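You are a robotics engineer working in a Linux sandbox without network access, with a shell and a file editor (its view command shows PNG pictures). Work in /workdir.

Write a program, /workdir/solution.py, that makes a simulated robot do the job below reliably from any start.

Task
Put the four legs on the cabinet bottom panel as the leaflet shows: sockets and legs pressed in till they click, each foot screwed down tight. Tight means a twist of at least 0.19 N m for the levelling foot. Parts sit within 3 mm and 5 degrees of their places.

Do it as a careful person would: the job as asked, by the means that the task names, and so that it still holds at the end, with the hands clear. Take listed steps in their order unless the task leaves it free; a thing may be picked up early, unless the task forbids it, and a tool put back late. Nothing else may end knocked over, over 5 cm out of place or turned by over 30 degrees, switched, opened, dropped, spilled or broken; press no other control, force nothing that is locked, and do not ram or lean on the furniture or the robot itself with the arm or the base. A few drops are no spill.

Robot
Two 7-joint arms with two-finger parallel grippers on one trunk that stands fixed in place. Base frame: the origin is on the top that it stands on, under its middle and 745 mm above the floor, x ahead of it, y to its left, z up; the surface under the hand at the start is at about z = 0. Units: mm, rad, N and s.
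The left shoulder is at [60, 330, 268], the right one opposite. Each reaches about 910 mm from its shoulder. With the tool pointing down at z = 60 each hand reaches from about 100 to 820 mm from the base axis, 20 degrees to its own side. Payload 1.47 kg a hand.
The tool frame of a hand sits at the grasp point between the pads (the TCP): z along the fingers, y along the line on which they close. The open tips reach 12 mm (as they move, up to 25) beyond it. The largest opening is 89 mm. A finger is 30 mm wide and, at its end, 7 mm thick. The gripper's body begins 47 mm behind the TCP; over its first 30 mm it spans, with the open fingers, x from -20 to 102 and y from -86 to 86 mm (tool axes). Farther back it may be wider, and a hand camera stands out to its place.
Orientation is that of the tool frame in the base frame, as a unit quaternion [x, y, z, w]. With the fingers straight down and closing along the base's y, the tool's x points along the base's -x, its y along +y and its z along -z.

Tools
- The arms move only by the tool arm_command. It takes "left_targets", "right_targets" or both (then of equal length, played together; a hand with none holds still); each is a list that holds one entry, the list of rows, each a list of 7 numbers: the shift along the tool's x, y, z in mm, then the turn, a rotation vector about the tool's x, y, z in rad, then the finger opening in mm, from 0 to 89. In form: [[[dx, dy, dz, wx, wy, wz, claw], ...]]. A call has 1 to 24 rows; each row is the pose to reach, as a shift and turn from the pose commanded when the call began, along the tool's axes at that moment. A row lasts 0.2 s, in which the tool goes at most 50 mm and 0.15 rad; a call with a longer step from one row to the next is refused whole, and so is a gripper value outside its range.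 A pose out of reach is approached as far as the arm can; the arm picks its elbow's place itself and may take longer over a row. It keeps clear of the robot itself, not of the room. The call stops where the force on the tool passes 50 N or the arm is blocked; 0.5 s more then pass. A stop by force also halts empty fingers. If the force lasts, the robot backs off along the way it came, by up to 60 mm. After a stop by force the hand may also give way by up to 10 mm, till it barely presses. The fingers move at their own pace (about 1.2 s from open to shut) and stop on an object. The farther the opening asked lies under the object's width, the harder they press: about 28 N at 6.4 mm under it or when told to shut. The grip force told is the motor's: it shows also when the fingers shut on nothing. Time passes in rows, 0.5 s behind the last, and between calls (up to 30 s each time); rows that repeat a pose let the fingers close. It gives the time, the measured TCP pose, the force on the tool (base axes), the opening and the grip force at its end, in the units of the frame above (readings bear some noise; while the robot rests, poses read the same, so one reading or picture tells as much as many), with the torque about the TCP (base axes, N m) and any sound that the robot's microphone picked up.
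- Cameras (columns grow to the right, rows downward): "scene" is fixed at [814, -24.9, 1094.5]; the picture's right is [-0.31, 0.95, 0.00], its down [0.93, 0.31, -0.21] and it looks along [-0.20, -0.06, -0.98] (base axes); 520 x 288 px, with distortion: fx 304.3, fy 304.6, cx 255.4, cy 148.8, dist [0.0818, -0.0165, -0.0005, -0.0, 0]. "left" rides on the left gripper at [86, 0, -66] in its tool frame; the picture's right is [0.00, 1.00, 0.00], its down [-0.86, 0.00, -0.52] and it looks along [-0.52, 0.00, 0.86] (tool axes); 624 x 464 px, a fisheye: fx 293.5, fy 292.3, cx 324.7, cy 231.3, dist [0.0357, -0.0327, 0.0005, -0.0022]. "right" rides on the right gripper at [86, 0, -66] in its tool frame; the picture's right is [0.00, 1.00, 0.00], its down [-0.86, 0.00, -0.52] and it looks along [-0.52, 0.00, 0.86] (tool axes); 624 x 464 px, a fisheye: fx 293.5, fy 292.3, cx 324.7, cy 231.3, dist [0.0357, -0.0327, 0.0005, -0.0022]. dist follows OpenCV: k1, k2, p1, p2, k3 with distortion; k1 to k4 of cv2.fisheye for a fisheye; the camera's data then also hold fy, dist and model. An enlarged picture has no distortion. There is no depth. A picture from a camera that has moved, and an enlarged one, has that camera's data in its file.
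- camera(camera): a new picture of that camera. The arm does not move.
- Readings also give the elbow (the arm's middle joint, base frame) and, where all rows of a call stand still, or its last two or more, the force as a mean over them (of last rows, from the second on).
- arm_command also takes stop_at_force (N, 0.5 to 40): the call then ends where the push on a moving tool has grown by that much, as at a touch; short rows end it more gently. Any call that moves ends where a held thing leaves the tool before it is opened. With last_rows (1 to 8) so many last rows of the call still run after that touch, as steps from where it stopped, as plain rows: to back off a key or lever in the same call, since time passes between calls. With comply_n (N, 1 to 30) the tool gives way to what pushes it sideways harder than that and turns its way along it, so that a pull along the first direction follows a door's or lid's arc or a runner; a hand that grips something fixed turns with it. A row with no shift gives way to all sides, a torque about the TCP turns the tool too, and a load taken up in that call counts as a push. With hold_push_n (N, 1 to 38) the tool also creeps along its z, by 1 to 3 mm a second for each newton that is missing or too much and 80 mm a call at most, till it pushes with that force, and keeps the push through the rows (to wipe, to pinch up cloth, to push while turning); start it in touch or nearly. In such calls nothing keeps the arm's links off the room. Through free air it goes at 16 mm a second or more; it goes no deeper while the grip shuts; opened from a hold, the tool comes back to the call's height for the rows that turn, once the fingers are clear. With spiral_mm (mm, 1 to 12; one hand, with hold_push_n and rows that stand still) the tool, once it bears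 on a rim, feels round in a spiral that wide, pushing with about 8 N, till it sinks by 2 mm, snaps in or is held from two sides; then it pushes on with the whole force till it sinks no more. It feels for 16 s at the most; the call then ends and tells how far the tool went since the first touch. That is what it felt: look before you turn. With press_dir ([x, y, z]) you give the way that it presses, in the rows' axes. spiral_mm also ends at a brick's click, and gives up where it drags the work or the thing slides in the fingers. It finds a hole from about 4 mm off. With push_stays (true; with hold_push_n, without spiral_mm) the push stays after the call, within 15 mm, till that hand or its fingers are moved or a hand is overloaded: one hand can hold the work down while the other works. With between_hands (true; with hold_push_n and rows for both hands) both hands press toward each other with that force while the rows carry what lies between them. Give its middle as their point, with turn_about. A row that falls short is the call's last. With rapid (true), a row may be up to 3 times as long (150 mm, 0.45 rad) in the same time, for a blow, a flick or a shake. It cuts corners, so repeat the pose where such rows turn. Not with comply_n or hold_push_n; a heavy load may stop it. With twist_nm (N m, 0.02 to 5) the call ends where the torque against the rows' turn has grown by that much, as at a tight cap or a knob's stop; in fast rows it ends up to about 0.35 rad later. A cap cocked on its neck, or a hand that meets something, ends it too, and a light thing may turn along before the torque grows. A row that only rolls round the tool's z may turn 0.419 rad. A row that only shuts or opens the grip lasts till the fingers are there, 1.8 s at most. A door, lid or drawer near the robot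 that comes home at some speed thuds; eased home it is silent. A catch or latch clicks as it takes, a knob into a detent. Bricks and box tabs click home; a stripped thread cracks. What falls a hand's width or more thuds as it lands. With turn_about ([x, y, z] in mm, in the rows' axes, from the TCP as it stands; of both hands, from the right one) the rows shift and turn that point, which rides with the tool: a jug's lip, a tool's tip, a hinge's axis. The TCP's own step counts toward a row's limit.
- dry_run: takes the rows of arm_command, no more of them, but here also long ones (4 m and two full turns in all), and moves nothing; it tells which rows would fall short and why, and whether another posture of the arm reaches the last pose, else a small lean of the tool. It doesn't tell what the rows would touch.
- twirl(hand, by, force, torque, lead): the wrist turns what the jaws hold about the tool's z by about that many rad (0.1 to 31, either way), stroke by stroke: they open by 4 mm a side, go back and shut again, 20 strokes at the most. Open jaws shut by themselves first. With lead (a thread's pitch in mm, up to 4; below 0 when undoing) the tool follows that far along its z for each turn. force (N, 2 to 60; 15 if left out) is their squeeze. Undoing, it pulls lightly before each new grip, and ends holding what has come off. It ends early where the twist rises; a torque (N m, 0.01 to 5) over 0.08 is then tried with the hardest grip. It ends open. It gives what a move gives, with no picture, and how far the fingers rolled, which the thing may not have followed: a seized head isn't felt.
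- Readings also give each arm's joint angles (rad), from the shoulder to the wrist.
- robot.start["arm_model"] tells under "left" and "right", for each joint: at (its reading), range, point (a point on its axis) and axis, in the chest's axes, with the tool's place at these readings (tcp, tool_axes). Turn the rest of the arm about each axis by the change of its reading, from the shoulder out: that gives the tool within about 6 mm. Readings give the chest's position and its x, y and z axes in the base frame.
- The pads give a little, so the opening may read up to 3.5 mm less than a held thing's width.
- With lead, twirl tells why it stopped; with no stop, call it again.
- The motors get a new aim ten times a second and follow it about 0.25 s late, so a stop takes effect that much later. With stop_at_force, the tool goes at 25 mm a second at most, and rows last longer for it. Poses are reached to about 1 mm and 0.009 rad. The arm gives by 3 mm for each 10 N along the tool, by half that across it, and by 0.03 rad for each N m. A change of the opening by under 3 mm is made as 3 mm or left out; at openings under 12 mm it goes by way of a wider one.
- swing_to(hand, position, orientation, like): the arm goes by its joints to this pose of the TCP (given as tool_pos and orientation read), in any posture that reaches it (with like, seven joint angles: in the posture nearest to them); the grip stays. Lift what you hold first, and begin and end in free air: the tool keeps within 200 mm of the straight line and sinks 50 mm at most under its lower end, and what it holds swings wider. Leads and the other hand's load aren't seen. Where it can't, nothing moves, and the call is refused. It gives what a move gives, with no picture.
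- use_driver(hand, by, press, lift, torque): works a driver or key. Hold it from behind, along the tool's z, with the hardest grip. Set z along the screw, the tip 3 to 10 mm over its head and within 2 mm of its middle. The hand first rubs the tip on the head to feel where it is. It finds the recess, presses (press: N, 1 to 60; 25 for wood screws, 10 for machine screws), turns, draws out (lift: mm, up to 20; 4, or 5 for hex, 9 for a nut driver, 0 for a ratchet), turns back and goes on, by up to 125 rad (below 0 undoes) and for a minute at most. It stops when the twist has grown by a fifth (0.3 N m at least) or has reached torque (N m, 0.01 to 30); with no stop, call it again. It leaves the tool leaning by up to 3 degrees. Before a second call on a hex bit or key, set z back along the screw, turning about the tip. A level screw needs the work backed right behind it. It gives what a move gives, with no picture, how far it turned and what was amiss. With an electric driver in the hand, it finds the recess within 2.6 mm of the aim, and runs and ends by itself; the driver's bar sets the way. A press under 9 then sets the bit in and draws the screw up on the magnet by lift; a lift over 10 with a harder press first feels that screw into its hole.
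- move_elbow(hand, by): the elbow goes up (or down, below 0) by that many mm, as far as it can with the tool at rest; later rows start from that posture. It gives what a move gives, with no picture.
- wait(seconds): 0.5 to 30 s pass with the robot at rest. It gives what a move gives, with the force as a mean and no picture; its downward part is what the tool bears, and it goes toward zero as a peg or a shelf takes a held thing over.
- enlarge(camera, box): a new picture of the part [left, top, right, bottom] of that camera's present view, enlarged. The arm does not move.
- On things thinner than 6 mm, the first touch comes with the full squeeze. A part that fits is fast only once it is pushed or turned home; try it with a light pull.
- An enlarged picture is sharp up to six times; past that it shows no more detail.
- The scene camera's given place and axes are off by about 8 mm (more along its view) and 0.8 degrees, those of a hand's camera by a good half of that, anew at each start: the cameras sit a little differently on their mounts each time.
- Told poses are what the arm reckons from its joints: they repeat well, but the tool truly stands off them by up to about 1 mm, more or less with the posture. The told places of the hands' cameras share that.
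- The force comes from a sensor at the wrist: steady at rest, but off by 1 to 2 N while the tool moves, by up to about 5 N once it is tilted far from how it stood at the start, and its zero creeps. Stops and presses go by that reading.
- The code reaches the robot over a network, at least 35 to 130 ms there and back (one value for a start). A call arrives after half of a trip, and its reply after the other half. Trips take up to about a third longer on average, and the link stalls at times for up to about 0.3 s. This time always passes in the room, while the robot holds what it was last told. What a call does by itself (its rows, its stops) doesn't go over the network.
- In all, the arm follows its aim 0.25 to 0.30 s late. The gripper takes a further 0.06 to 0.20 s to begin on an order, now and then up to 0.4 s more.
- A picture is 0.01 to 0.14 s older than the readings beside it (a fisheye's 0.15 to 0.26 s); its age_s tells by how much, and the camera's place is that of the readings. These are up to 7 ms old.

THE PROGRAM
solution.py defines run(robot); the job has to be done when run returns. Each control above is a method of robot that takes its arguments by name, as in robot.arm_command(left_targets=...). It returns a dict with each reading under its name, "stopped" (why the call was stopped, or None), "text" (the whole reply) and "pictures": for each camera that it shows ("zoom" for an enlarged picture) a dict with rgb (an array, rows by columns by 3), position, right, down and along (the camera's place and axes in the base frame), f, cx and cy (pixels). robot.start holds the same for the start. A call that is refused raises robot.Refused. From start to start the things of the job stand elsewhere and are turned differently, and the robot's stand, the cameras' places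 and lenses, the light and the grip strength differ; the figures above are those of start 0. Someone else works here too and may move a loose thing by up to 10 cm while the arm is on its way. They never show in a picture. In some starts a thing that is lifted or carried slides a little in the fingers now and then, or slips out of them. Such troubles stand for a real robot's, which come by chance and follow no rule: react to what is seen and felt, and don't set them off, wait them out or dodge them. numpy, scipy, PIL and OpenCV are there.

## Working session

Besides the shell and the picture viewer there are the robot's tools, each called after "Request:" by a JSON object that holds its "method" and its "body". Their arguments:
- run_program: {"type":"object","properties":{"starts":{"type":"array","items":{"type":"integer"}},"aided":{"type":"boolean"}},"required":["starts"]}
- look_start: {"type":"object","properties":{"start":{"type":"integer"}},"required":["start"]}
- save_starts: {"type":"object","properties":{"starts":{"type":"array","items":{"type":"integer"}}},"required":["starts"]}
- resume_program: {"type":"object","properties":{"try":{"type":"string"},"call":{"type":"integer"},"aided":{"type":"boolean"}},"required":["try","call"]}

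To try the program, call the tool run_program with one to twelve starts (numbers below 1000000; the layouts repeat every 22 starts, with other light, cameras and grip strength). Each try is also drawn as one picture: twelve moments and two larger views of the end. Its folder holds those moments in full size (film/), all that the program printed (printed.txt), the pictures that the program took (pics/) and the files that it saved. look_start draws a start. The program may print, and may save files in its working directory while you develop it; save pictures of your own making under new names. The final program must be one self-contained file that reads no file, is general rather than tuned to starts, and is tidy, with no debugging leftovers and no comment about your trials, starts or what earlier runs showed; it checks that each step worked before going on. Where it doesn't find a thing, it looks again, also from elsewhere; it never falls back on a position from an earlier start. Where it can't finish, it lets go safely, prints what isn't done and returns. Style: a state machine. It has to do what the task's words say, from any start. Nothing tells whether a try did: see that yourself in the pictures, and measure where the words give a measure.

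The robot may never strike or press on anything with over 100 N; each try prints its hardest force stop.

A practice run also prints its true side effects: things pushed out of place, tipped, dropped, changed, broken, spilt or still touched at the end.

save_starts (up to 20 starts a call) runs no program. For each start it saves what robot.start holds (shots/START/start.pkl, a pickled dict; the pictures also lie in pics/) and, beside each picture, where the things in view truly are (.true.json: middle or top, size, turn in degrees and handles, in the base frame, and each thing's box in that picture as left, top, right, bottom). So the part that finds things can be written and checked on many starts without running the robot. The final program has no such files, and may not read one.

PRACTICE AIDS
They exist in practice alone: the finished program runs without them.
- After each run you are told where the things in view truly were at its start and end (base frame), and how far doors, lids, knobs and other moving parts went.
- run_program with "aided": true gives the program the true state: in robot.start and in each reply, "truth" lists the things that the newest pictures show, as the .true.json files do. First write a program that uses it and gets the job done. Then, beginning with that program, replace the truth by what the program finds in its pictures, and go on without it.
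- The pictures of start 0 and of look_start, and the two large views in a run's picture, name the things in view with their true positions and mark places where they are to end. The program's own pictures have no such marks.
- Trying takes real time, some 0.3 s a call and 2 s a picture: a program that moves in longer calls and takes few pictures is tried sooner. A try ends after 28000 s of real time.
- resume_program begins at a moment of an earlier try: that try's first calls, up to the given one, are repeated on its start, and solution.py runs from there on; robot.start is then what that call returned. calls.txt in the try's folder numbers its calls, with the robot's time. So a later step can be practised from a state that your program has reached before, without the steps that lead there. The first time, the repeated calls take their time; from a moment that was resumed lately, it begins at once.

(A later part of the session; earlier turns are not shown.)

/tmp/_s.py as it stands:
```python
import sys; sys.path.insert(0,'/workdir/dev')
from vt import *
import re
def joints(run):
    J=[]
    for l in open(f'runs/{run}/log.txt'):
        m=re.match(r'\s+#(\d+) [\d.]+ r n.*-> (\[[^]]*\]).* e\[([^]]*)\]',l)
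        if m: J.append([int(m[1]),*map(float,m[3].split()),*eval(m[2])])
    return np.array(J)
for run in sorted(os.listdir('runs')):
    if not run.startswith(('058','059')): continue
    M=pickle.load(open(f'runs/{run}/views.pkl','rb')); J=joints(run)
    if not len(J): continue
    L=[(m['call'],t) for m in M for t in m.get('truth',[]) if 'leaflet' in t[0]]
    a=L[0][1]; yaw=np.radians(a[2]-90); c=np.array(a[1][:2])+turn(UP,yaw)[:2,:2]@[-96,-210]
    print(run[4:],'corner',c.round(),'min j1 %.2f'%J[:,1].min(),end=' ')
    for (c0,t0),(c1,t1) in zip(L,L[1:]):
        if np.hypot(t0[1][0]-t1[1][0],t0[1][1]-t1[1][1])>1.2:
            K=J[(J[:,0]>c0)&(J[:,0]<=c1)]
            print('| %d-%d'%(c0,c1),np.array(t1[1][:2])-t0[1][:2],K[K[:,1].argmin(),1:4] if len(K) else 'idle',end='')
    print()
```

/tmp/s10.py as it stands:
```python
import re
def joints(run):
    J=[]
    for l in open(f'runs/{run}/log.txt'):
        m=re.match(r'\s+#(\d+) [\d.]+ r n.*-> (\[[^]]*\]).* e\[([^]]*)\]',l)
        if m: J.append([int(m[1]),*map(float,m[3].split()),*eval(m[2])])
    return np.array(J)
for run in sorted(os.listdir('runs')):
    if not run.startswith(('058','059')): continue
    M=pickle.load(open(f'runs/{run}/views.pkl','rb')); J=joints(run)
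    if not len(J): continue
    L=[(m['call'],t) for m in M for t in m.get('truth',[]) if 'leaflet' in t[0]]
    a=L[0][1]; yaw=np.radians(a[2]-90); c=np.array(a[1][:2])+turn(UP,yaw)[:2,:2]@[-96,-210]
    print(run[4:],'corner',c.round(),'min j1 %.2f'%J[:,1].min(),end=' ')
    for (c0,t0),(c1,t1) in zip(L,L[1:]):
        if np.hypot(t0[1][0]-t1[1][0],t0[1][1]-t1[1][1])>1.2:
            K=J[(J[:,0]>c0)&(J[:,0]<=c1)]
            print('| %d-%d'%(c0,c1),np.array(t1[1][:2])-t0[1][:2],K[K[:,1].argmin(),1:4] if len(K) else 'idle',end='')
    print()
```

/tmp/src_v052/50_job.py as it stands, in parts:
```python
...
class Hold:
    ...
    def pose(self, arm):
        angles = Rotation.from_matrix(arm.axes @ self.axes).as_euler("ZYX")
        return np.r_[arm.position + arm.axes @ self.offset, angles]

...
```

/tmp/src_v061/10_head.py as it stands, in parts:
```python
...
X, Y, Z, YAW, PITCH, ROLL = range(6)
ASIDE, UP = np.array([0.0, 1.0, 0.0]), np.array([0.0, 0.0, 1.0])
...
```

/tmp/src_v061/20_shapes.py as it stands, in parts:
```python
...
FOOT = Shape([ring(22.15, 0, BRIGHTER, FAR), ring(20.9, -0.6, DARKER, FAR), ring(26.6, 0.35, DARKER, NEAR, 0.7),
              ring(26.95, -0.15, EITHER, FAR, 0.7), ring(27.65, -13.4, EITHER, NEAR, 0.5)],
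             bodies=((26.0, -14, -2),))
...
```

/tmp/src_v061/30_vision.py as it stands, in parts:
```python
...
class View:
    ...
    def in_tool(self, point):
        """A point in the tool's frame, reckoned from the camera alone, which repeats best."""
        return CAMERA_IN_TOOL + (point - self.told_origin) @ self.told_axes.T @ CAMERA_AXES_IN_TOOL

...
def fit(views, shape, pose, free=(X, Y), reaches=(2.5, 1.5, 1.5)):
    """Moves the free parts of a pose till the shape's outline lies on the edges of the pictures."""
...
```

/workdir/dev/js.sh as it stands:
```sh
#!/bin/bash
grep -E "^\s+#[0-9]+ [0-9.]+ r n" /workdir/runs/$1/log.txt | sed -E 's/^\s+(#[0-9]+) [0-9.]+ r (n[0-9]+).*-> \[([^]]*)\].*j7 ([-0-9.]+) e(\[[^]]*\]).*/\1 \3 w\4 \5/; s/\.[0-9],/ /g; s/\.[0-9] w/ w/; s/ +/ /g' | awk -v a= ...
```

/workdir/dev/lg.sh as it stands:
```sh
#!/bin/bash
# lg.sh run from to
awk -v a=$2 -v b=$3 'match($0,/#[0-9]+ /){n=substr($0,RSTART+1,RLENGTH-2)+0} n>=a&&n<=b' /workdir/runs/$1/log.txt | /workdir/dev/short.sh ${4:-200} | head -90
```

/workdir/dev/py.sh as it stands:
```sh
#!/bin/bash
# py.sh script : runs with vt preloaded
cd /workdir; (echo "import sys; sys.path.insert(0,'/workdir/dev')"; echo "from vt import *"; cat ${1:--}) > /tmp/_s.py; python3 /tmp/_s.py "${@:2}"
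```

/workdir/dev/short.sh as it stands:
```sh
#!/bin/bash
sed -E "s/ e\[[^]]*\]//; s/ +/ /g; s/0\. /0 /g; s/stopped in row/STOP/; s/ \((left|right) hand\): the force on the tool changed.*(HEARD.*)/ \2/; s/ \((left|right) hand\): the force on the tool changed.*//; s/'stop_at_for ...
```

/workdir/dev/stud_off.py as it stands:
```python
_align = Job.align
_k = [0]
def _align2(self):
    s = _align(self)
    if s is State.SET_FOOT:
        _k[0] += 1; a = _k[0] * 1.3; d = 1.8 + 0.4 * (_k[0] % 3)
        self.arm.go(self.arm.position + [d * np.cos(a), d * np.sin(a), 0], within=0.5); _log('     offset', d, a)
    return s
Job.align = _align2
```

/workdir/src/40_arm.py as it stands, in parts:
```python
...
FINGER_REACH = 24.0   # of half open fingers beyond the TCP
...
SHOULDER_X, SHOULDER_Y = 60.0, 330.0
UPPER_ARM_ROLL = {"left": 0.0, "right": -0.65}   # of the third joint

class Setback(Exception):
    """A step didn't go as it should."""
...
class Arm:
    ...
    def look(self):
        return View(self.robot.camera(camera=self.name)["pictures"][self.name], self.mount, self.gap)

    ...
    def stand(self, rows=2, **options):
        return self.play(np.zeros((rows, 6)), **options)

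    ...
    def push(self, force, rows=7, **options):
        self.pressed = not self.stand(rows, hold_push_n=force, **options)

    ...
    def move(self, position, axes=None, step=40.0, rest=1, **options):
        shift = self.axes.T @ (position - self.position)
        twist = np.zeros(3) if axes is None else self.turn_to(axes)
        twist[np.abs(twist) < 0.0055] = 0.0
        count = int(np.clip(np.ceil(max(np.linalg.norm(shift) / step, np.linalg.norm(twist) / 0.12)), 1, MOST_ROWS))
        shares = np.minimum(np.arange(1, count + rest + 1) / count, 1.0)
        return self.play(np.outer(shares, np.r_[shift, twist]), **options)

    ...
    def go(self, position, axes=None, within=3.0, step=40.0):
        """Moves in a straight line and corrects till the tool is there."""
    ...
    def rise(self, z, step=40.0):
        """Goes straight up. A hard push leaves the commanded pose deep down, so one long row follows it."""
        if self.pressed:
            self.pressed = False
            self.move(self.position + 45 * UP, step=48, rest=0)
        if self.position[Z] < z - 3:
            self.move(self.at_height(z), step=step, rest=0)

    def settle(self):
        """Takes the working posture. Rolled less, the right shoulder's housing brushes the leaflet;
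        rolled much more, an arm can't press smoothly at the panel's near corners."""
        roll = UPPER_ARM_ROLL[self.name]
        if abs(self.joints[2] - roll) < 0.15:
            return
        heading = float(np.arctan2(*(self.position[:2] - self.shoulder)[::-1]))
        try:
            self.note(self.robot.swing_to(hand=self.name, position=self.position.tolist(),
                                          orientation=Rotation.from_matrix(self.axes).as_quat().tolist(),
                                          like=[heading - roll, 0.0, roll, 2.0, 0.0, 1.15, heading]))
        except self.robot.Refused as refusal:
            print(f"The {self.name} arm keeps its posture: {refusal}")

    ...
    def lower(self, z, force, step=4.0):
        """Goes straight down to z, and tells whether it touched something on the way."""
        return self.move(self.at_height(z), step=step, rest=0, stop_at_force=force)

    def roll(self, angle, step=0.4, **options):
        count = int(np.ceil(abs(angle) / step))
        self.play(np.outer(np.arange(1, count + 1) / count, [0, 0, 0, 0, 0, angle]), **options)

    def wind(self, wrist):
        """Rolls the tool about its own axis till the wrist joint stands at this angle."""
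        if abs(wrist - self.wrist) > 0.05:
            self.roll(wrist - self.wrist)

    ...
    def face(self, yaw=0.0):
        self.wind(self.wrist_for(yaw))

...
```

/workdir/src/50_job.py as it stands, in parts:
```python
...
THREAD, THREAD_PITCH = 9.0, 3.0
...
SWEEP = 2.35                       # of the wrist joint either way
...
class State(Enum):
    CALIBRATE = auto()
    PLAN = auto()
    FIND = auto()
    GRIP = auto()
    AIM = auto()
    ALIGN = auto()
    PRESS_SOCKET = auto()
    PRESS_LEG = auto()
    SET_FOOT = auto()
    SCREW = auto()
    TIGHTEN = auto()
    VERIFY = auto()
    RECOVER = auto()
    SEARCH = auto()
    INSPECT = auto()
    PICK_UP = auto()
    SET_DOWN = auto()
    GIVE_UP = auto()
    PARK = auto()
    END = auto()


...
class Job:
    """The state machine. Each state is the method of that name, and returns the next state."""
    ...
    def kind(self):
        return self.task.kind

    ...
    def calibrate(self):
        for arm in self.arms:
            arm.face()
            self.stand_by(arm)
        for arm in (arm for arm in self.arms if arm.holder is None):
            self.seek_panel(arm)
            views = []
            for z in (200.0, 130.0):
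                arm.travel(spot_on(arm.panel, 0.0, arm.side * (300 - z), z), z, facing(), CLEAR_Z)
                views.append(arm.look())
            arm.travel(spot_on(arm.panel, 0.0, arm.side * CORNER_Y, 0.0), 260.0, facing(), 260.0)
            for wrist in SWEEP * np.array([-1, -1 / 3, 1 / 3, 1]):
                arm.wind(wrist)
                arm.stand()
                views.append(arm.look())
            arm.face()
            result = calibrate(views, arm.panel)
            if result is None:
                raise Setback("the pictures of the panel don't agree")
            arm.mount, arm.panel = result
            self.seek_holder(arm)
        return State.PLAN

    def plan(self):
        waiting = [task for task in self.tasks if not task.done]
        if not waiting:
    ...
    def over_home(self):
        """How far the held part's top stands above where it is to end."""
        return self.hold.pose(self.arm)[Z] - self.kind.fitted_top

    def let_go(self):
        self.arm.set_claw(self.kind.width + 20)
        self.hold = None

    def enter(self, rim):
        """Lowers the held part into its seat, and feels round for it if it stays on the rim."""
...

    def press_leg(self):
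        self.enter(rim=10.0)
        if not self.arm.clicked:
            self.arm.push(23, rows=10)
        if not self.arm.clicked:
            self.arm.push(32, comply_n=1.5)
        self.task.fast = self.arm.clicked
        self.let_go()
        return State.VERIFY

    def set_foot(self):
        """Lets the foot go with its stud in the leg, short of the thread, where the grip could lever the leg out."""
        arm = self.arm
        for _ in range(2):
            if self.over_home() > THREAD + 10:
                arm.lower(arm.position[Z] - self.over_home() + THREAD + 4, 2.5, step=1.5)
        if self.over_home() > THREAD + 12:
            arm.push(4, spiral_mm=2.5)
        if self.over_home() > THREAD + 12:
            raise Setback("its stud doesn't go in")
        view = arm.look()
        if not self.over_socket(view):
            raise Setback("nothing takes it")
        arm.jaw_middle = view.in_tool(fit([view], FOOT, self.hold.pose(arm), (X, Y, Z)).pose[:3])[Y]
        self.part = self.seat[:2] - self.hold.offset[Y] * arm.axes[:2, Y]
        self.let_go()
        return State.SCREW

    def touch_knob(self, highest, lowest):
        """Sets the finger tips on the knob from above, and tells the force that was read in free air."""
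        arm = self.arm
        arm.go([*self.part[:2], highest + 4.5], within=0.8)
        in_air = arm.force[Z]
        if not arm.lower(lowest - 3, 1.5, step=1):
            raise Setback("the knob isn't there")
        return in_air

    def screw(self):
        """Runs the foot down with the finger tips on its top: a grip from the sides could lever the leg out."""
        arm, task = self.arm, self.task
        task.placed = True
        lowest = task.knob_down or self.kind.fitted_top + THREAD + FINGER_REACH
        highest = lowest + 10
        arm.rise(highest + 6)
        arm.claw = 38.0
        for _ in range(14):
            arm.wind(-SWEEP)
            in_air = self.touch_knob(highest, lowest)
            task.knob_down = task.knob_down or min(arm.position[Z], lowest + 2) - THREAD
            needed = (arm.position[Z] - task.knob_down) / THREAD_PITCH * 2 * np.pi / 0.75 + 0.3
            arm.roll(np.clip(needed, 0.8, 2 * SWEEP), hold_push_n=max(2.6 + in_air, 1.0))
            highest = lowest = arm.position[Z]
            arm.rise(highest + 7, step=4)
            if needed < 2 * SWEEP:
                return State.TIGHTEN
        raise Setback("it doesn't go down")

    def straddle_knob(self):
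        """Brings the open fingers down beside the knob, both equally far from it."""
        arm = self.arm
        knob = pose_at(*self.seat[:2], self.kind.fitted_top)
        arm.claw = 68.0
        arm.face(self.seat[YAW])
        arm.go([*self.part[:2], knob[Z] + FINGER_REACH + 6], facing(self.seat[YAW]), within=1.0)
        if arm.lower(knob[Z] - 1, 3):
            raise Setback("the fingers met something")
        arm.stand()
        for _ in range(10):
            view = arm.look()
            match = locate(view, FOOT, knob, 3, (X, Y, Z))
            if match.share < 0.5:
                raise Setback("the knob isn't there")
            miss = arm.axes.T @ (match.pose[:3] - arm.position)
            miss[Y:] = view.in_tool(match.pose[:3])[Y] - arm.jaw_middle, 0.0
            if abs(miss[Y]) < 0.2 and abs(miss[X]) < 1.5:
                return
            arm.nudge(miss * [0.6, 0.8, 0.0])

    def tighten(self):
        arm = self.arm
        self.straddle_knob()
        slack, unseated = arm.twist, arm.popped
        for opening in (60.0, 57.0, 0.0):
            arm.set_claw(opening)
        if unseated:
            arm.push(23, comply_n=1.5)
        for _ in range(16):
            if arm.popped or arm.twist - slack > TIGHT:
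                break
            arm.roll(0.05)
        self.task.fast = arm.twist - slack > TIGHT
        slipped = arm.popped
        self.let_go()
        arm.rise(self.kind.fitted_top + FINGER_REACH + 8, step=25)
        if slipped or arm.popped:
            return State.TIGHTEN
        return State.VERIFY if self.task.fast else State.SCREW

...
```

Request:
{"method": "run_program", "body": {"starts": [210,202,206,102], "aided": true}}

```text
start 210: the program ran to its end; ended at 831 s after 567 calls; force stops 0; side effects: none; picture: runs/063_start210/film.png
truly, at the start (base frame, mm): leg socket middle [580.0, -471.0, 31.0], turned 90.0 degrees; cabinet leg middle [390.0, -471.0, 59.0], turned 90.0 degrees; levelling foot middle [485.0, -471.0, 27.0], turned 90.0 degrees; leg socket middle [580.0, -379.0, 31.0], turned 90.0 degrees; cabinet leg middle [390.0, -379.0, 59.0], turned 90.0 degrees; levelling foot middle [485.0, -379.0, 27.0], turned 90.0 degrees; leg socket middle [578.0, 233.0, 31.0], turned 86.0 degrees; cabinet leg middle [389.0, 246.0, 59.0], turned 86.0 degrees; levelling foot middle [483.0, 240.0, 27.0], turned 86.0 degrees; leg socket middle [585.0, 325.0, 31.0], turned 86.0 degrees; cabinet leg middle [395.0, 338.0, 59.0], turned 86.0 degrees; levelling foot middle [490.0, 332.0, 27.0], turned 86.0 degrees; cabinet base leaflet middle [233.0, -185.0, 133.0], turned 91.0 degrees; leg holder middle [485.0, -425.0, 11.0], turned 90.0 degrees; cabinet bottom panel middle [485.0, -75.0, 9.0], turned 90.0 degrees; leg holder middle [487.0, 286.0, 11.0], turned 86.0 degrees
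truly, at the end (base frame, mm): leg socket middle [405.0, -245.0, 27.0], turned 90.0 degrees; cabinet leg middle [405.0, -245.0, 79.0], turned 90.0 degrees; levelling foot middle [405.0, -245.0, 129.0], turned 100.0 degrees; leg socket middle [565.0, -245.0, 27.0], turned 90.0 degrees; cabinet leg middle [565.0, -245.0, 79.0], turned 90.0 degrees; levelling foot middle [565.0, -245.0, 129.0], turned 100.0 degrees; leg socket middle [564.0, 95.0, 27.0], turned 90.0 degrees; cabinet leg middle [564.0, 95.0, 79.0], turned 90.0 degrees; levelling foot middle [564.0, 95.0, 129.0], turned 102.0 degrees; leg socket middle [404.0, 95.0, 27.0], turned 90.0 degrees; cabinet leg middle [404.0, 95.0, 79.0], turned 91.0 degrees; levelling foot middle [404.0, 95.0, 129.0], turned 101.0 degrees; leg holder middle [485.0, -425.0, 11.0], turned 90.0 degrees; leg holder middle [487.0, 286.0, 11.0], turned 86.0 degrees; cabinet base leaflet middle [233.0, -185.0, 133.0], turned 91.0 degrees
heard pop set_foot the far left foot # 267
heard pop set_foot the near left foot # 345
heard pop set_foot the far right foot # 426
heard pop set_foot the near right foot # 503
calls 567 looks 88

start 202: the program ran to its end; ended at 2180 s after 1151 calls; force stops 0; side effects: none; picture: runs/063_start202/film.png
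truly, at the start (base frame, mm): leg socket middle [580.0, -471.0, 31.0], turned 90.0 degrees; cabinet leg middle [390.0, -471.0, 59.0], turned 90.0 degrees; levelling foot middle [485.0, -471.0, 27.0], turned 90.0 degrees; leg socket middle [580.0, -379.0, 31.0], turned 90.0 degrees; cabinet leg middle [390.0, -379.0, 59.0], turned 90.0 degrees; levelling foot middle [485.0, -379.0, 27.0], turned 90.0 degrees; leg socket middle [573.0, 243.0, 31.0], turned 91.0 degrees; cabinet leg middle [383.0, 240.0, 59.0], turned 91.0 degrees; levelling foot middle [478.0, 241.0, 27.0], turned 91.0 degrees; leg socket middle [572.0, 335.0, 31.0], turned 91.0 degrees; cabinet leg middle [382.0, 332.0, 59.0], turned 91.0 degrees; levelling foot middle [477.0, 333.0, 27.0], turned 91.0 degrees; leg holder middle [485.0, -425.0, 11.0], turned 90.0 degrees; cabinet base leaflet middle [192.0, -38.0, 133.0], turned 87.0 degrees; cabinet bottom panel middle [485.0, -75.0, 9.0], turned 90.0 degrees; leg holder middle [477.0, 287.0, 11.0], turned 91.0 degrees
truly, at the end (base frame, mm): leg socket middle [405.0, -245.0, 27.0], turned 90.0 degrees; cabinet leg middle [405.0, -245.0, 79.0], turned 90.0 degrees; levelling foot middle [485.0, -471.0, 27.0], turned 90.0 degrees; leg socket middle [565.0, -245.0, 27.0], turned 90.0 degrees; cabinet leg middle [565.0, -245.0, 79.0], turned 90.0 degrees; levelling foot middle [485.0, -379.0, 27.0], turned 90.0 degrees; leg socket middle [566.0, 95.0, 27.0], turned 90.0 degrees; cabinet leg middle [566.0, 95.0, 80.0], turned -57.0 degrees; levelling foot middle [566.0, 95.0, 139.0], turned -67.0 degrees; leg socket middle [406.0, 95.0, 27.0], turned 90.0 degrees; cabinet leg middle [406.0, 95.0, 79.0], turned 90.0 degrees; levelling foot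 middle [477.0, 333.0, 27.0], turned 91.0 degrees; leg holder middle [485.0, -425.0, 11.0], turned 90.0 degrees; leg holder middle [477.0, 287.0, 11.0], turned 91.0 degrees
truly, parts that move: vice handle turns from 0 (shut) to 4900 (open) degrees: 0 at the start, 0 to 0 on the way, 0 at the end
held moved the far right leg # 214 [ 1.62 -0.82 -2.95] [0. 0. 0.] 0.66
heard pop set_foot the far left foot # 271
  in screw # 342
At the far left foot: it doesn't go down
  in screw # 412
At the far left foot: it doesn't go down
  in screw # 484
At the far left foot: it doesn't go down
  in screw # 555
At the far left foot: it doesn't go down
  in screw # 630
At the far left foot: it doesn't go down
  in screw # 704
At the far left foot: it doesn't go down
  in screw # 776
At the far left foot: it doesn't go down
  in screw # 850
At the far left foot: it doesn't go down
  in screw # 919
At the far left foot: it doesn't go down
  in screw # 994
At the far left foot: it doesn't go down
  in screw # 1068
At the far left foot: it doesn't go down
  in screw # 1139
At the far left foot: it doesn't go down
Not done: the far left foot, the near left foot, the far right foot, the near right foot
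calls 1151 looks 73

start 206: the program ran to its end; ended at 2241 s after 1138 calls; force stops 0; side effects: none; picture: runs/063_start206/film.png
truly, at the start (base frame, mm): leg socket middle [582.0, -595.0, 31.0], turned 84.0 degrees; cabinet leg middle [393.0, -575.0, 59.0], turned 84.0 degrees; levelling foot middle [487.0, -585.0, 27.0], turned 84.0 degrees; leg socket middle [591.0, -504.0, 31.0], turned 84.0 degrees; cabinet leg middle [403.0, -484.0, 59.0], turned 84.0 degrees; levelling foot middle [497.0, -494.0, 27.0], turned 84.0 degrees; leg socket middle [578.0, 134.0, 31.0], turned 86.0 degrees; cabinet leg middle [388.0, 148.0, 59.0], turned 86.0 degrees; levelling foot middle [483.0, 141.0, 27.0], turned 86.0 degrees; leg socket middle [584.0, 226.0, 31.0], turned 86.0 degrees; cabinet leg middle [395.0, 239.0, 59.0], turned 86.0 degrees; levelling foot middle [489.0, 233.0, 27.0], turned 86.0 degrees; cabinet bottom panel middle [485.0, -175.0, 9.0], turned 90.0 degrees; cabinet base leaflet middle [196.0, -52.0, 133.0], turned 89.0 degrees; leg holder middle [486.0, 187.0, 11.0], turned 86.0 degrees; leg holder middle [492.0, -540.0, 11.0], turned 84.0 degrees
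truly, at the end (base frame, mm): leg socket middle [405.0, -345.0, 27.0], turned 90.0 degrees; cabinet leg middle [405.0, -345.0, 79.0], turned 90.0 degrees; levelling foot middle [487.0, -585.0, 27.0], turned 84.0 degrees; leg socket middle [565.0, -345.0, 27.0], turned 90.0 degrees; cabinet leg middle [565.0, -345.0, 79.0], turned 90.0 degrees; levelling foot middle [497.0, -494.0, 27.0], turned 84.0 degrees; leg socket middle [566.0, -6.0, 27.0], turned 90.0 degrees; cabinet leg middle [566.0, -6.0, 80.0], turned -102.0 degrees; levelling foot middle [566.0, -6.0, 139.0], turned -102.0 degrees; leg socket middle [406.0, -5.0, 27.0], turned 90.0 degrees; cabinet leg middle [406.0, -5.0, 79.0], turned 90.0 degrees; levelling foot middle [489.0, 233.0, 27.0], turned 86.0 degrees; leg holder middle [492.0, -540.0, 11.0], turned 84.0 degrees; leg holder middle [486.0, 187.0, 11.0], turned 86.0 degrees; cabinet base leaflet middle [196.0, -52.0, 133.0], turned 89.0 degrees
heard pop set_foot the far left foot # 277
  in screw # 346
At the far left foot: it doesn't go down
  in screw # 418
At the far left foot: it doesn't go down
  in screw # 491
At the far left foot: it doesn't go down
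  in screw # 561
At the far left foot: it doesn't go down
  in screw # 633
At the far left foot: it doesn't go down
  in screw # 706
At the far left foot: it doesn't go down
  in screw # 778
At the far left foot: it doesn't go down
  in screw # 845
At the far left foot: it doesn't go down
  in screw # 917
At the far left foot: it doesn't go down
  in screw # 985
At the far left foot: it doesn't go down
  in screw # 1052
At the far left foot: it doesn't go down
  in screw # 1125
At the far left foot: it doesn't go down
Not done: the far left foot, the near left foot, the far right foot, the near right foot
calls 1138 looks 74

start 102: the program ran to its end; ended at 2350 s after 1257 calls; force stops 0; side effects: none; picture: runs/063_start102/film.png
truly, at the start (base frame, mm): leg socket middle [580.0, -521.0, 31.0], turned 90.0 degrees; cabinet leg middle [390.0, -521.0, 59.0], turned 90.0 degrees; levelling foot middle [485.0, -521.0, 27.0], turned 90.0 degrees; leg socket middle [580.0, -429.0, 31.0], turned 90.0 degrees; cabinet leg middle [390.0, -429.0, 59.0], turned 90.0 degrees; levelling foot middle [485.0, -429.0, 27.0], turned 90.0 degrees; leg socket middle [574.0, 187.0, 31.0], turned 89.0 degrees; cabinet leg middle [384.0, 191.0, 59.0], turned 89.0 degrees; levelling foot middle [479.0, 189.0, 27.0], turned 89.0 degrees; leg socket middle [576.0, 279.0, 31.0], turned 89.0 degrees; cabinet leg middle [386.0, 283.0, 59.0], turned 89.0 degrees; levelling foot middle [481.0, 281.0, 27.0], turned 89.0 degrees; cabinet base leaflet middle [179.0, -33.0, 133.0], turned 87.0 degrees; cabinet bottom panel middle [485.0, -125.0, 9.0], turned 90.0 degrees; leg holder middle [480.0, 235.0, 11.0], turned 89.0 degrees; leg holder middle [485.0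, -475.0, 11.0], turned 90.0 degrees
truly, at the end (base frame, mm): leg socket middle [405.0, -295.0, 27.0], turned 90.0 degrees; cabinet leg middle [405.0, -295.0, 79.0], turned 90.0 degrees; levelling foot middle [485.0, -521.0, 27.0], turned 90.0 degrees; leg socket middle [565.0, -295.0, 27.0], turned 90.0 degrees; cabinet leg middle [565.0, -295.0, 79.0], turned 90.0 degrees; levelling foot middle [485.0, -429.0, 27.0], turned 90.0 degrees; leg socket middle [565.0, 44.0, 27.0], turned 90.0 degrees; cabinet leg middle [565.0, 45.0, 79.0], turned 90.0 degrees; levelling foot middle [565.0, 45.0, 129.0], turned 100.0 degrees; leg socket middle [405.0, 45.0, 27.0], turned 90.0 degrees; cabinet leg middle [406.0, 44.0, 80.0], turned 39.0 degrees; levelling foot middle [406.0, 44.0, 139.0], turned 38.0 degrees; leg holder middle [485.0, -475.0, 11.0], turned 90.0 degrees; leg holder middle [480.0, 235.0, 11.0], turned 89.0 degrees
truly, parts that move: vice handle turns from 0 (shut) to 4900 (open) degrees: 0 at the start, 0 to 0 on the way, 0 at the end
heard pop set_foot the near left foot # 374
  in screw # 440
At the near left foot: it doesn't go down
  in screw # 515
At the near left foot: it doesn't go down
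  in screw # 587
At the near left foot: it doesn't go down
  in screw # 661
At the near left foot: it doesn't go down
  in screw # 733
At the near left foot: it doesn't go down
  in screw # 808
At the near left foot: it doesn't go down
  in screw # 881
At the near left foot: it doesn't go down
  in screw # 953
At the near left foot: it doesn't go down
  in screw # 1026
At the near left foot: it doesn't go down
  in screw # 1103
At the near left foot: it doesn't go down
  in screw # 1173
At the near left foot: it doesn't go down
  in screw # 1244
At the near left foot: it doesn't go down
Not done: the near left foot, the far right foot, the near right foot
calls 1257 looks 85
```

```bash
cd /workdir; dev/lg.sh 063_start202 262 292 190; dev/lg.sh 063_start210 262 274 190;  grep -h swing runs/063_start2{10,06}/log.txt | sed -E 's/ +/ /g' | cut -c1-170; sed -i "s/('058','059')/('063',)/" /tmp/s10.py; dev/py.sh /tmp/s10.py
```

```text
 #262 333.5 l n4 [ 0.27 0.55 -136.3 0 0 0 0 ] -> [477.8, 241.1, 215.2] tilt[ 0 -4] F[-0.6, -0.1, -0.4] T[0.01, -0.1, -0.01] g55.7 j7 0.20 
 #263 335.3 l n6 [ 84.75 148.02 0.79 0 0 0.02 0 ] -> [565.2, 93.9, 214.2] tilt[4 0] F[-0.6, -0.3, -0.2] T[0.05, -0.09, -0.01] g55.7 j7 0.49 
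 #264 look 58 left [('leg', [565.0, 95.0, 79.0], 96.0, 0), ('foot', [565.0, 94.0, 193.0], 90.0, 0)]
 held moved [-0.13 -0.13 0.09] [0 0 0.] share 0.80
 locate ['LEG'] [564.57 94.53 131. ] [-0.08 0 0 ] moved [-0.34 0.08 0 ] share 0.70
ALIGN the far left foot
 #265 336.5 l n2 [-0.87 -1.35 33.59 0 0 -0.01 0 ] -> [564.1, 95.6, 180.3] tilt[ 4 -2] F[-0.3, -0.2, -0.5] T[0.04, -0.06, -0.01] g55.7 j7 0.51 
 #266 look 59 left [('leg', [565.0, 95.0, 79.0], 96.0, 0), ('foot', [564.0, 95.0, 159.0], 90.0, 0)]
 locate ['FLANGE_FRONT'] [565.08 94.24 46. ] [-0.08 0 0 ] moved [ 0.51 -0.3 0 ] share 1.00
 held moved [-0.03 0.23 0.13] [0 0 0.] share 0.82
 #267 337.7 l n2 [ 0.6 -2.12 -0 0 0 0 0 ] -> [564.4, 97.1, 180.6] tilt[ 6 -2] F[-0.4, -0.3, -0.3] T[0.04, -0.07, -0.01] g55.7 j7 0.50 
 #268 339.1 l n4 [ 0.29 -0.62 0.3 0 0 0 0 ] -> [565.1, 97.8, 180.2] tilt[ 6 -2] F[-0.7, 0.0, -0.5] T[0.01, -0.11, -0.01] g55.7 j7 0.50 
 offset 2.2 1.3
SET_FOOT the far left foot
 #269 341.4 l n12 [-0.1 -0.03 16.97 0 0 0 0 ] {saf: 2.5} -> [564.8, 96.7, 172.3] tilt[ 4 -2] F[-0.6, -1.2, 0.1] T[-0.02, -0.05, -0.01] g55.7 j7 0.51 STOP 8
 #270 342.6 l n7 [-0.04 -0.02 9.07 0 0 0 0 ] {saf: 2.5} -> [565.0, 97.0, 172.6] tilt[ 4 -4] F[-0.8, -1.3, 0.6] T[-0.02, -0.06, 0.0] g55.7 j7 0.51 STOP 3
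 #271 347.0 l n7 [0 0 0 0 0 0 0.] {push: 4, 'spiral_mm': 2.5} -> [565.1, 97.4, 161.1] tilt[ 0 -10] F[-0.2, -0.8, 0.8] T[0.01, -0.02, -0.01] g55.7 j7 0.50 STOP 7 (left hand): it sank and bear
 #272 look 60 left [('leg', [565.0, 96.0, 80.0], 96.0, 1), ('foot', [565.0, 97.0, 139.0], 90.0, 1)]
 locate ['FLANGE_FRONT'] [564.4 94.76 46. ] [-0.08 0 0 ] moved [-0.17 0.22 0 ] share 1.00
 #273 348.6 l n2 [ 0 0 0 0 0 0 75.3] -> [565.1, 97.4, 161.0] tilt[ 0 -10] F[-0.1, -0.3, 0.0] T[0.04, -0.03, 0.0] g75.2 j7 0.50 
SCREW the far left foot
 #274 349.4 l n1 [ -0 0.38 -38.25 0 0 0 75.3 ] -> [564.4, 97.2, 199.1] tilt[ 0 -12] F[-0.7, 0.1, -0.1] T[0.0, -0.11, 0.0] g75.2 j7 0.49 
 #275 351.1 l n5 [ 0 0 0 0 0 -1.86 38. ] -> [564.5, 96.9, 199.5] tilt[ 3 -10] F[-0.6, -0.1, 0.2] T[0.02, -0.1, -0.01] g38.4 j7 2.30 
 #276 352.1 l n2 [-1.8 -0.48 1.77 0 0 0 38. ] -> [564.5, 95.4, 197.0] tilt[ 1 -8] F[-0.7, 0.2, -0.1] T[-0.04, -0.11, -0.01] g38.4 j7 2.30 
 #277 355.6 l n17 [ 0.14 0.02 16.75 0 0 0 38. ] {saf: 1.5} -> [564.9, 95.3, 184.8] tilt[ 1 -8] F[-0.5, -0.1, 0.6] T[0.03, -0.08, -0.01] g38.4 j7 2.30 STOP 15
 #278 359.0 l n12 [ 0 0 0 0 0 4.7 38. ] {push: np.float64(2.5)} -> [565.4, 94.9, 184.9] tilt[-1 -8] F[-1.5, 0.5, 3.0] T[0.13, -0.03, -0.01] g38.4 j7 -2.24 
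 #279 360.0 l n2 [ 0.02 -0.05 -7. 0 0 0 38. ] -> [564.7, 95.0, 190.2] tilt[ 0 -10] F[-0.5, -0.2, -0.3] T[0.03, -0.08, -0.01] g38.4 j7 -2.23 
 #280 363.0 l n12 [ 0 0 0 0 0 -4.58 38. ] -> [565.4, 95.3, 191.3] tilt[ 0 -13] F[-0.7, 0.1, -0.2] T[0.0, -0.11, -0.01] g38.4 j7 2.18 
 #281 364.1 l n2 [-0.1 -0.86 1.9 0 0 0 38. ] -> [563.7, 95.5, 188.3] tilt[ 0 -13] F[-0.6, -0.1, -0.3] T[0.02, -0.1, 0.0] g38.4 j7 2.18 
 #282 365.5 l n4 [-0.64 0.77 -1.09 0 0 0 38. ] -> [565.1, 94.7, 189.4] tilt[ 0 -13] F[-0.4, -0.1, 0.0] T[0.02, -0.07, -0.01] g38.4 j7 2.18 
 #283 367.6 l n8 [ 0.09 0.02 7.5 0 0 0 38. ] {saf: 1.5} -> [565.5, 94.8, 184.6] tilt[ 0 -13] F[-0.3, -0.3, 0.5] T[0.07, -0.07, -0.01] g38.4 j7 2.18 STOP 8
 #284 371.0 l n12 [ 0 0 0 0 0 4.7 38. ] {push: np.float64(2.6)} -> [564.3, 94.9, 185.0] tilt[ 0 -4] F[-1.5, 0.5, 3.1] T[0.1, -0.04, -0.01] g38.4 j7 -2.35 
 #285 372.0 l n2 [ 0 -0.03 -7. 0 0 0 38. ] -> [564.5, 94.5, 190.7] tilt[ 3 -6] F[-0.5, -0.1, 0.0] T[0.02, -0.09, -0.01] g38.4 j7 -2.35 
 #286 375.0 l n12 [ 0 0 0 0 0 -4.7 38. ] -> [565.0, 94.3, 190.9] tilt[ 1 -8] F[-0.4, -0.3, -0.3] T[0.04, -0.07, 0.0] g38.4 j7 2.17 
 #287 376.4 l n4 [ 0.8 -0.29 1.39 0 0 0 38. ] -> [564.5, 95.3, 189.4] tilt[ 4 -8] F[-0.6, -0.3, -0.3] T[0.05, -0.09, -0.01] g38.4 j7 2.17 
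 #288 378.5 l n8 [ 0.06 -0.02 7.4 0 0 0 38. ] {saf: 1.5} -> [564.7, 95.2, 184.6] tilt[ 4 -8] F[-0.4, -0.1, 0.4] T[0.03, -0.07, -0.01] g38.4 j7 2.17 STOP 8
 #289 381.9 l n12 [ 0 0 0 0 0 4.7 38. ] {push: np.float64(2.3000000000000003)} -> [564.0, 95.9, 184.3] tilt[-2 -4] F[-0.7, 0.4, 2.7] T[0.13, -0.08, -0.01] g38.4 j7 -2.37 
 #290 382.9 l n2 [ 0.02 -0.03 -7. 0 0 0 38. ] -> [565.0, 95.0, 190.2] tilt[-1 -8] F[-0.7, -0.5, -0.2] T[0.07, -0.11, 0.0] g38.4 j7 -2.37 
 #291 385.9 l n12 [ 0 0 0 0 0 -4.71 38. ] -> [564.6, 95.3, 190.5] tilt[ 1 -6] F[-0.6, -0.3, 0.0] T[0.05, -0.09, -0.01] g38.4 j7 2.19 
 #292 386.9 l n2 [-0.26 -0.08 1.7 0 0 0 38. ] -> [564.4, 95.1, 188.2] tilt[ 1 -6] F[-0.8, -0.2, 0.1] T[0.04, -0.13, -0.01] g38.4 j7 2.18 
 #262 337.2 l n4 [ 0.17 -0.74 -0.22 0 0 0 0 ] -> [565.1, 95.3, 181.3] tilt[-2 4] F[0.2, -0.2, -0.4] T[0.03, 0.05, 0.0] g55.5 j7 0.49 
 #263 look 60 left [('leg', [565.0, 95.0, 79.0], 90.0, 0), ('foot', [565.0, 95.0, 160.0], 90.0, 0)]
 locate ['FLANGE_FRONT'] [565.77 95.34 46. ] [0.58 0 0 ] moved [0.44 0.01 0 ] share 1.00
 held moved [-0.29 0.03 0.01] [0 0 0.] share 0.83
 #264 338.4 l n2 [ 0.61 -2.12 0.01 0 0 0 0 ] -> [566.0, 97.5, 181.4] tilt[-2 4] F[0.2, -0.2, -0.5] T[0.03, 0.04, 0.0] g55.5 j7 0.48 
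 offset 2.2 1.3
SET_FOOT the far left foot
 #265 340.9 l n12 [ 0.03 0.07 17.44 0 0 0 0 ] {saf: 2.5} -> [565.7, 96.8, 172.7] tilt[-2 0] F[0.0, -2.0, 0.3] T[-0.06, 0.06, 0.01] g55.5 j7 0.48 STOP 9
 #266 342.2 l n6 [0.02 0 8.74 0 0 0 0 ] {saf: 2.5} -> [565.6, 96.8, 172.8] tilt[ 0 -2] F[0.0, -1.6, 0.3] T[-0.04, 0.03, 0.0] g55.5 j7 0.48 STOP 4
 #267 346.8 l n7 [0 0 0 0 0 0 0.] {push: 4, 'spiral_mm': 2.5} -> [565.8, 95.0, 159.4] tilt[0 4] F[0.4, -0.4, 0.4] T[0.04, 0.04, 0.01] g55.5 j7 0.49 STOP 7 (left hand): it sank and bears agai
 #268 look 61 left [('leg', [565.0, 95.0, 79.0], 90.0, 0), ('foot', [566.0, 95.0, 138.0], 90.0, 0)]
 locate ['FLANGE_FRONT'] [565.7 95.08 46. ] [0.58 0 0 ] moved [ 0.38 -0.26 0 ] share 1.00
 #269 348.4 l n2 [ 0 0 0 0 0 0 75.3] -> [565.9, 95.0, 159.4] tilt[0 2] F[0.5, -0.2, 0.2] T[0.02, 0.08, 0.01] g75.1 j7 0.49 HEARD snap
SCREW the far left foot
 #270 349.2 l n1 [ 0 -0.08 -39.85 0 0 0 75.3 ] -> [565.8, 95.1, 199.5] tilt[2 2] F[0.4, -0.3, 0.3] T[0.04, 0.06, -0.01] g75.1 j7 0.48 
 #271 350.9 l n5 [ 0 0 0 0 0 -1.87 38. ] -> [566.0, 94.9, 199.2] tilt[0 3] F[0.3, -0.2, 0.0] T[0.03, 0.07, 0.0] g38.5 j7 2.30 
 #272 352.3 l n4 [ 0.21 -0.64 1.45 0 0 0 38. ] -> [565.6, 95.0, 197.3] tilt[0 3] F[0.3, -0.1, 0.1] T[0.01, 0.06, 0.0] g38.5 j7 2.30 
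 #273 356.5 l n18 [-0.05 -0.01 17.05 0 0 0 38. ] {saf: 1.5} -> [566.1, 94.8, 183.0] tilt[0 3] F[0.3, -0.2, 0.5] T[0.05, 0.09, 0.0] g38.5 j7 2.30 STOP 18
 #274 359.9 l n12 [ 0 0 0 0 0 4.7 38. ] {push: np.float64(2.7)} -> [565.7, 94.6, 181.7] tilt[3 7] F[1.1, -0.4, 2.6] T[-0.09, 0.06, 0.02] g38.5 j7 -2.23 
 #248 swing [ 0.43 0. -0.65 2. 0. 1.15 -0.22] -> [0.283, -0.162, -0.468, 1.991, -0.073, 1.299, -0.159] [485.7, -425.3, 299.3] [66.0, -352.9, 564.9] None
 #407 swing [ 0.43 0. -0.65 2. 0. 1.15 -0.22] -> [0.393, -0.173, -0.565, 1.991, -0.094, 1.3, -0.141] [485.7, -425.1, 299.4] [65.3, -359.2, 564.0] None
 #486 swing [ 0.43 0. -0.65 2. 0. 1.15 -0.22] -> [0.422, -0.178, -0.59, 1.99, -0.106, 1.3, -0.129] [485.9, -425.1, 300.2] [63.9, -360.1, 563.9] None
 #567 swing [ 0.43 0. -0.65 2. 0. 1.15 -0.22] -> [0.414, -0.178, -0.583, 1.99, -0.106, 1.3, -0.129] [485.6, -426.1, 300.9] [64.0, -360.0, 563.9] None
 #5 swing [ 0.43 0. -0.65 2. 0. 1.15 -0.22] -> [0.314, -0.168, -0.492, 1.99, -0.084, 1.299, -0.15] [485.7, -425.3, 300.9] [63.9, -355.0, 564.9] None
 #256 swing [ 0.22 0. -0.65 2. 0. 1.15 -0.43] -> [0.042, -0.04, -0.466, 1.874, -0.017, 1.304, -0.422] [485.8, -525.9, 299.8] [96.1, -351.9, 563.0] None
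 #1138 swing [ 0.22 0. -0.65 2. 0. 1.15 -0.43] -> [0.019, -0.038, -0.443, 1.873, -0.016, 1.304, -0.422] [486.0, -526.1, 299.9] [97.1, -351.9, 563.0] None
start102 corner [  72. -238.] min j1 0.11 
start202 corner [  85. -243.] min j1 0.18 
start206 corner [  96. -260.] min j1 -0.06 
start210 corner [ 141. -397.] min j1 -0.07 
```

```bash
cd /workdir; grep -h "^  HEARD" runs/0[56]*/log.txt | sort | uniq -c; python3 - <<'E'
def sub(p,old,new):
    s=open(p).read(); assert s.count(old)==1,(p,old); open(p,'w').write(s.replace(old,new))
A='src/40_arm.py'; J='src/50_job.py'
sub(A,"like=[heading - roll, 0.0, roll, 2.0, 0.0, 1.15, heading]","like=[heading - roll, -0.15, roll, 2.0, 0.0, 1.3, heading]")
sub(A,'"right": -0.65}','"right": -0.7}')
sub(J,'''        for _ in range(2):
            if self.over_home() > THREAD + 10:
                arm.lower(arm.position[Z] - self.over_home() + THREAD + 4, 2.5, step=1.5)
        if self.over_home() > THREAD + 12:
            arm.push(4, spiral_mm=2.5)
        if self.over_home() > THREAD + 12:
            raise Setback("its stud doesn't go in")
''','''        arm.stand()
        in_air = arm.force
        for _ in range(6):
            arm.lower(arm.position[Z] - self.over_home() + THREAD + 4, 2.5, step=1.5)
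            if self.over_home() < THREAD + 10:
                break
            arm.stand()
            toward_hole = (arm.force - in_air) * [1, 1, 0]
            arm.move(arm.position + 4 * UP + toward_hole / max(np.linalg.norm(toward_hole), 0.8))
        else:
            raise Setback("its stud doesn't go in")
''')
sub(J,'''        self.enter(rim=10.0)
        if not self.arm.clicked:
            self.arm.push(23, rows=10)
        if not self.arm.clicked:
            self.arm.push(32, comply_n=1.5)
        self.task.fast = self.arm.clicked
''','''        self.enter(rim=10.0)
        self.click_leg()
        self.task.fast = self.arm.clicked
''')
sub(J,'''    def press_leg(self):
''','''    def click_leg(self):
        if not self.arm.clicked:
            self.arm.push(23, rows=10)
        if not self.arm.clicked:
            self.arm.push(32, comply_n=1.5)

    def press_leg(self):
''')
s=open(J).read(); a=s.index('    def touch_knob'); b=s.index('    def straddle_knob')
s=s[:a]+'''    def touch_knob(self, highest, lowest):
        """Sets the finger tips on the knob from above, and tells the force that was read in free air."""
        arm = self.arm
        arm.go([*self.part[:2], highest + 4.5], within=0.8)
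        in_air = arm.force[Z]
        if not arm.lower(lowest - 3, 1.5, step=1):
            raise Setback("the knob isn't there")
        return in_air

    def over_knob(self):
        """Narrows the fingers over the knob, and tells how high and how low the TCP may be when they touch it."""
        lowest = self.task.knob_down or self.kind.fitted_top + THREAD + FINGER_REACH
        self.arm.rise(lowest + 16)
        self.arm.claw = 38.0
        return lowest + 10, lowest

    def screw(self):
        """Runs the foot down with the finger tips on its top: a grip from the sides could lever the leg out."""
        arm, task = self.arm, self.task
        task.placed = True
        highest, lowest = self.over_knob()
        for _ in range(12):
            if arm.popped:
                break
            arm.wind(-SWEEP)
            in_air = self.touch_knob(highest, lowest)
            task.knob_down = task.knob_down or min(arm.position[Z], lowest + 2) - THREAD
            needed = (arm.position[Z] - task.knob_down) / THREAD_PITCH * 2 * np.pi / 0.75 + 0.3
            arm.roll(np.clip(needed, 0.8, 2 * SWEEP), hold_push_n=max(2.6 + in_air, 1.0))
            highest = lowest = arm.position[Z]
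            arm.rise(highest + 7, step=4)
            if needed < 2 * SWEEP and not arm.popped:
                return State.TIGHTEN
        return State.RESEAT_LEG

    def reseat_leg(self):
        """Presses on the foot till its leg clicks again: a leg that has popped turns along with it."""
        heights = self.over_knob()
        self.arm.face(self.seat[YAW])
        self.touch_knob(*heights)
        self.arm.last_sound = "pop" if self.arm.popped else None
        self.click_leg()
        return State.SCREW

'''+s[b:]; open(J,'w').write(s)
sub(J,'''        slack, unseated = arm.twist, arm.popped
''','''        slack = arm.twist
''')
sub(J,'''        if unseated:
            arm.push(23, comply_n=1.5)
''','')
sub(J,'''        if slipped or arm.popped:
            return State.TIGHTEN
''','''        if arm.popped:
            return State.RESEAT_LEG
        if slipped:
            return State.TIGHTEN
''')
sub(J,"    TIGHTEN = auto()\n","    RESEAT_LEG = auto()\n    TIGHTEN = auto()\n")
E
cat >> dev/stud_off.py <<'E'
_set = Job.set_foot
def _set2(self):
    if self.task.end > 0:
        self.arm.lower(self.arm.position[Z] - self.over_home() + THREAD + 4, 2.5, step=1.5)
        if self.over_home() > THREAD + 10:
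            self.arm.push(4, spiral_mm=2.5)
            view = self.arm.look(); arm = self.arm
            arm.jaw_middle = view.in_tool(fit([view], FOOT, self.hold.pose(arm), (X, Y, Z)).pose[:3])[Y]
            self.part = self.seat[:2] - self.hold.offset[Y] * arm.axes[:2, Y]
            self.let_go()
            return State.SCREW
    return _set(self)
Job.set_foot = _set2
MOST_VISITS = 5
E
dev/build.sh dev/stud_off.py; awk 'length>120' src/*.py; dev/js.sh 063_start210 400 570 4
```

```text
#412 484 -378 49 w-0.27 [0.43 0.22 -0.53];  #417 565 -243 215 w0.11 [0.55 0.17 -0.40];  #423 562 -246 182 w0.10 [0.53 0.19 -0.39];  #428 565 -244 160 w0.09 [0.52 0.24 -0.38];  
#432 564 -245 183 w-2.32 [0.29 0.20 -0.14];  #436 563 -244 186 w-2.27 [0.18 0.19 -0.02];  #440 564 -245 187 w2.37 [0.51 0.20 -0.37];  #444 564 -244 179 w2.37 [0.45 0.20 -0.29];  
#448 564 -245 178 w-2.28 [0.05 0.20 0.12];  #452 564 -245 181 w-2.28 [0.02 0.20 0.16];  #456 564 -245 182 w-2.28 [-0.01 0.20 0.19];  #460 563 -244 180 w2.36 [0.36 0.20 -0.21];  
#464 564 -244 174 w-0.89 [0.09 0.20 0.09];  #468 564 -245 148 w0.17 [0.17 0.23 0.00];  #473 564 -244 149 w0.17 [0.17 0.23 0.00];  #477 564 -244 149 w0.36 [0.18 0.23 -0.02];  
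#481 564 -245 209 w0.17 [0.17 0.15 -0.00];  #487 484 -471 200 w-0.28 [0.36 -0.05 -0.67];  #493 485 -470 49 w-0.52 [0.27 0.29 -0.58];  #498 405 -244 180 w0.34 [0.53 -0.34 -0.27];  
#503 406 -244 159 w0.32 [0.52 -0.29 -0.27];  #508 403 -245 197 w-2.17 [0.97 -0.45 -0.67];  #512 403 -245 187 w-2.12 [0.85 -0.40 -0.58];  #516 403 -244 186 w2.32 [0.08 -0.34 0.15];  
#520 404 -244 178 w2.34 [0.02 -0.33 0.22];  #524 404 -245 178 w-2.13 [0.69 -0.35 -0.43];  #528 403 -244 181 w-2.13 [0.65 -0.35 -0.39];  #532 404 -244 182 w-2.13 [0.63 -0.35 -0.37];  
#536 404 -245 174 w2.34 [-0.07 -0.33 0.30];  #540 403 -244 174 w-2.15 [0.57 -0.33 -0.31];  #544 404 -244 180 w0.24 [0.20 -0.33 0.04];  #550 404 -244 149 w0.23 [0.20 -0.28 0.04];  
#555 404 -245 149 w0.27 [0.19 -0.28 0.05];  #559 404 -245 149 w0.43 [0.17 -0.28 0.07];  #563 403 -245 225 w0.24 [0.20 -0.39 0.04];  
```

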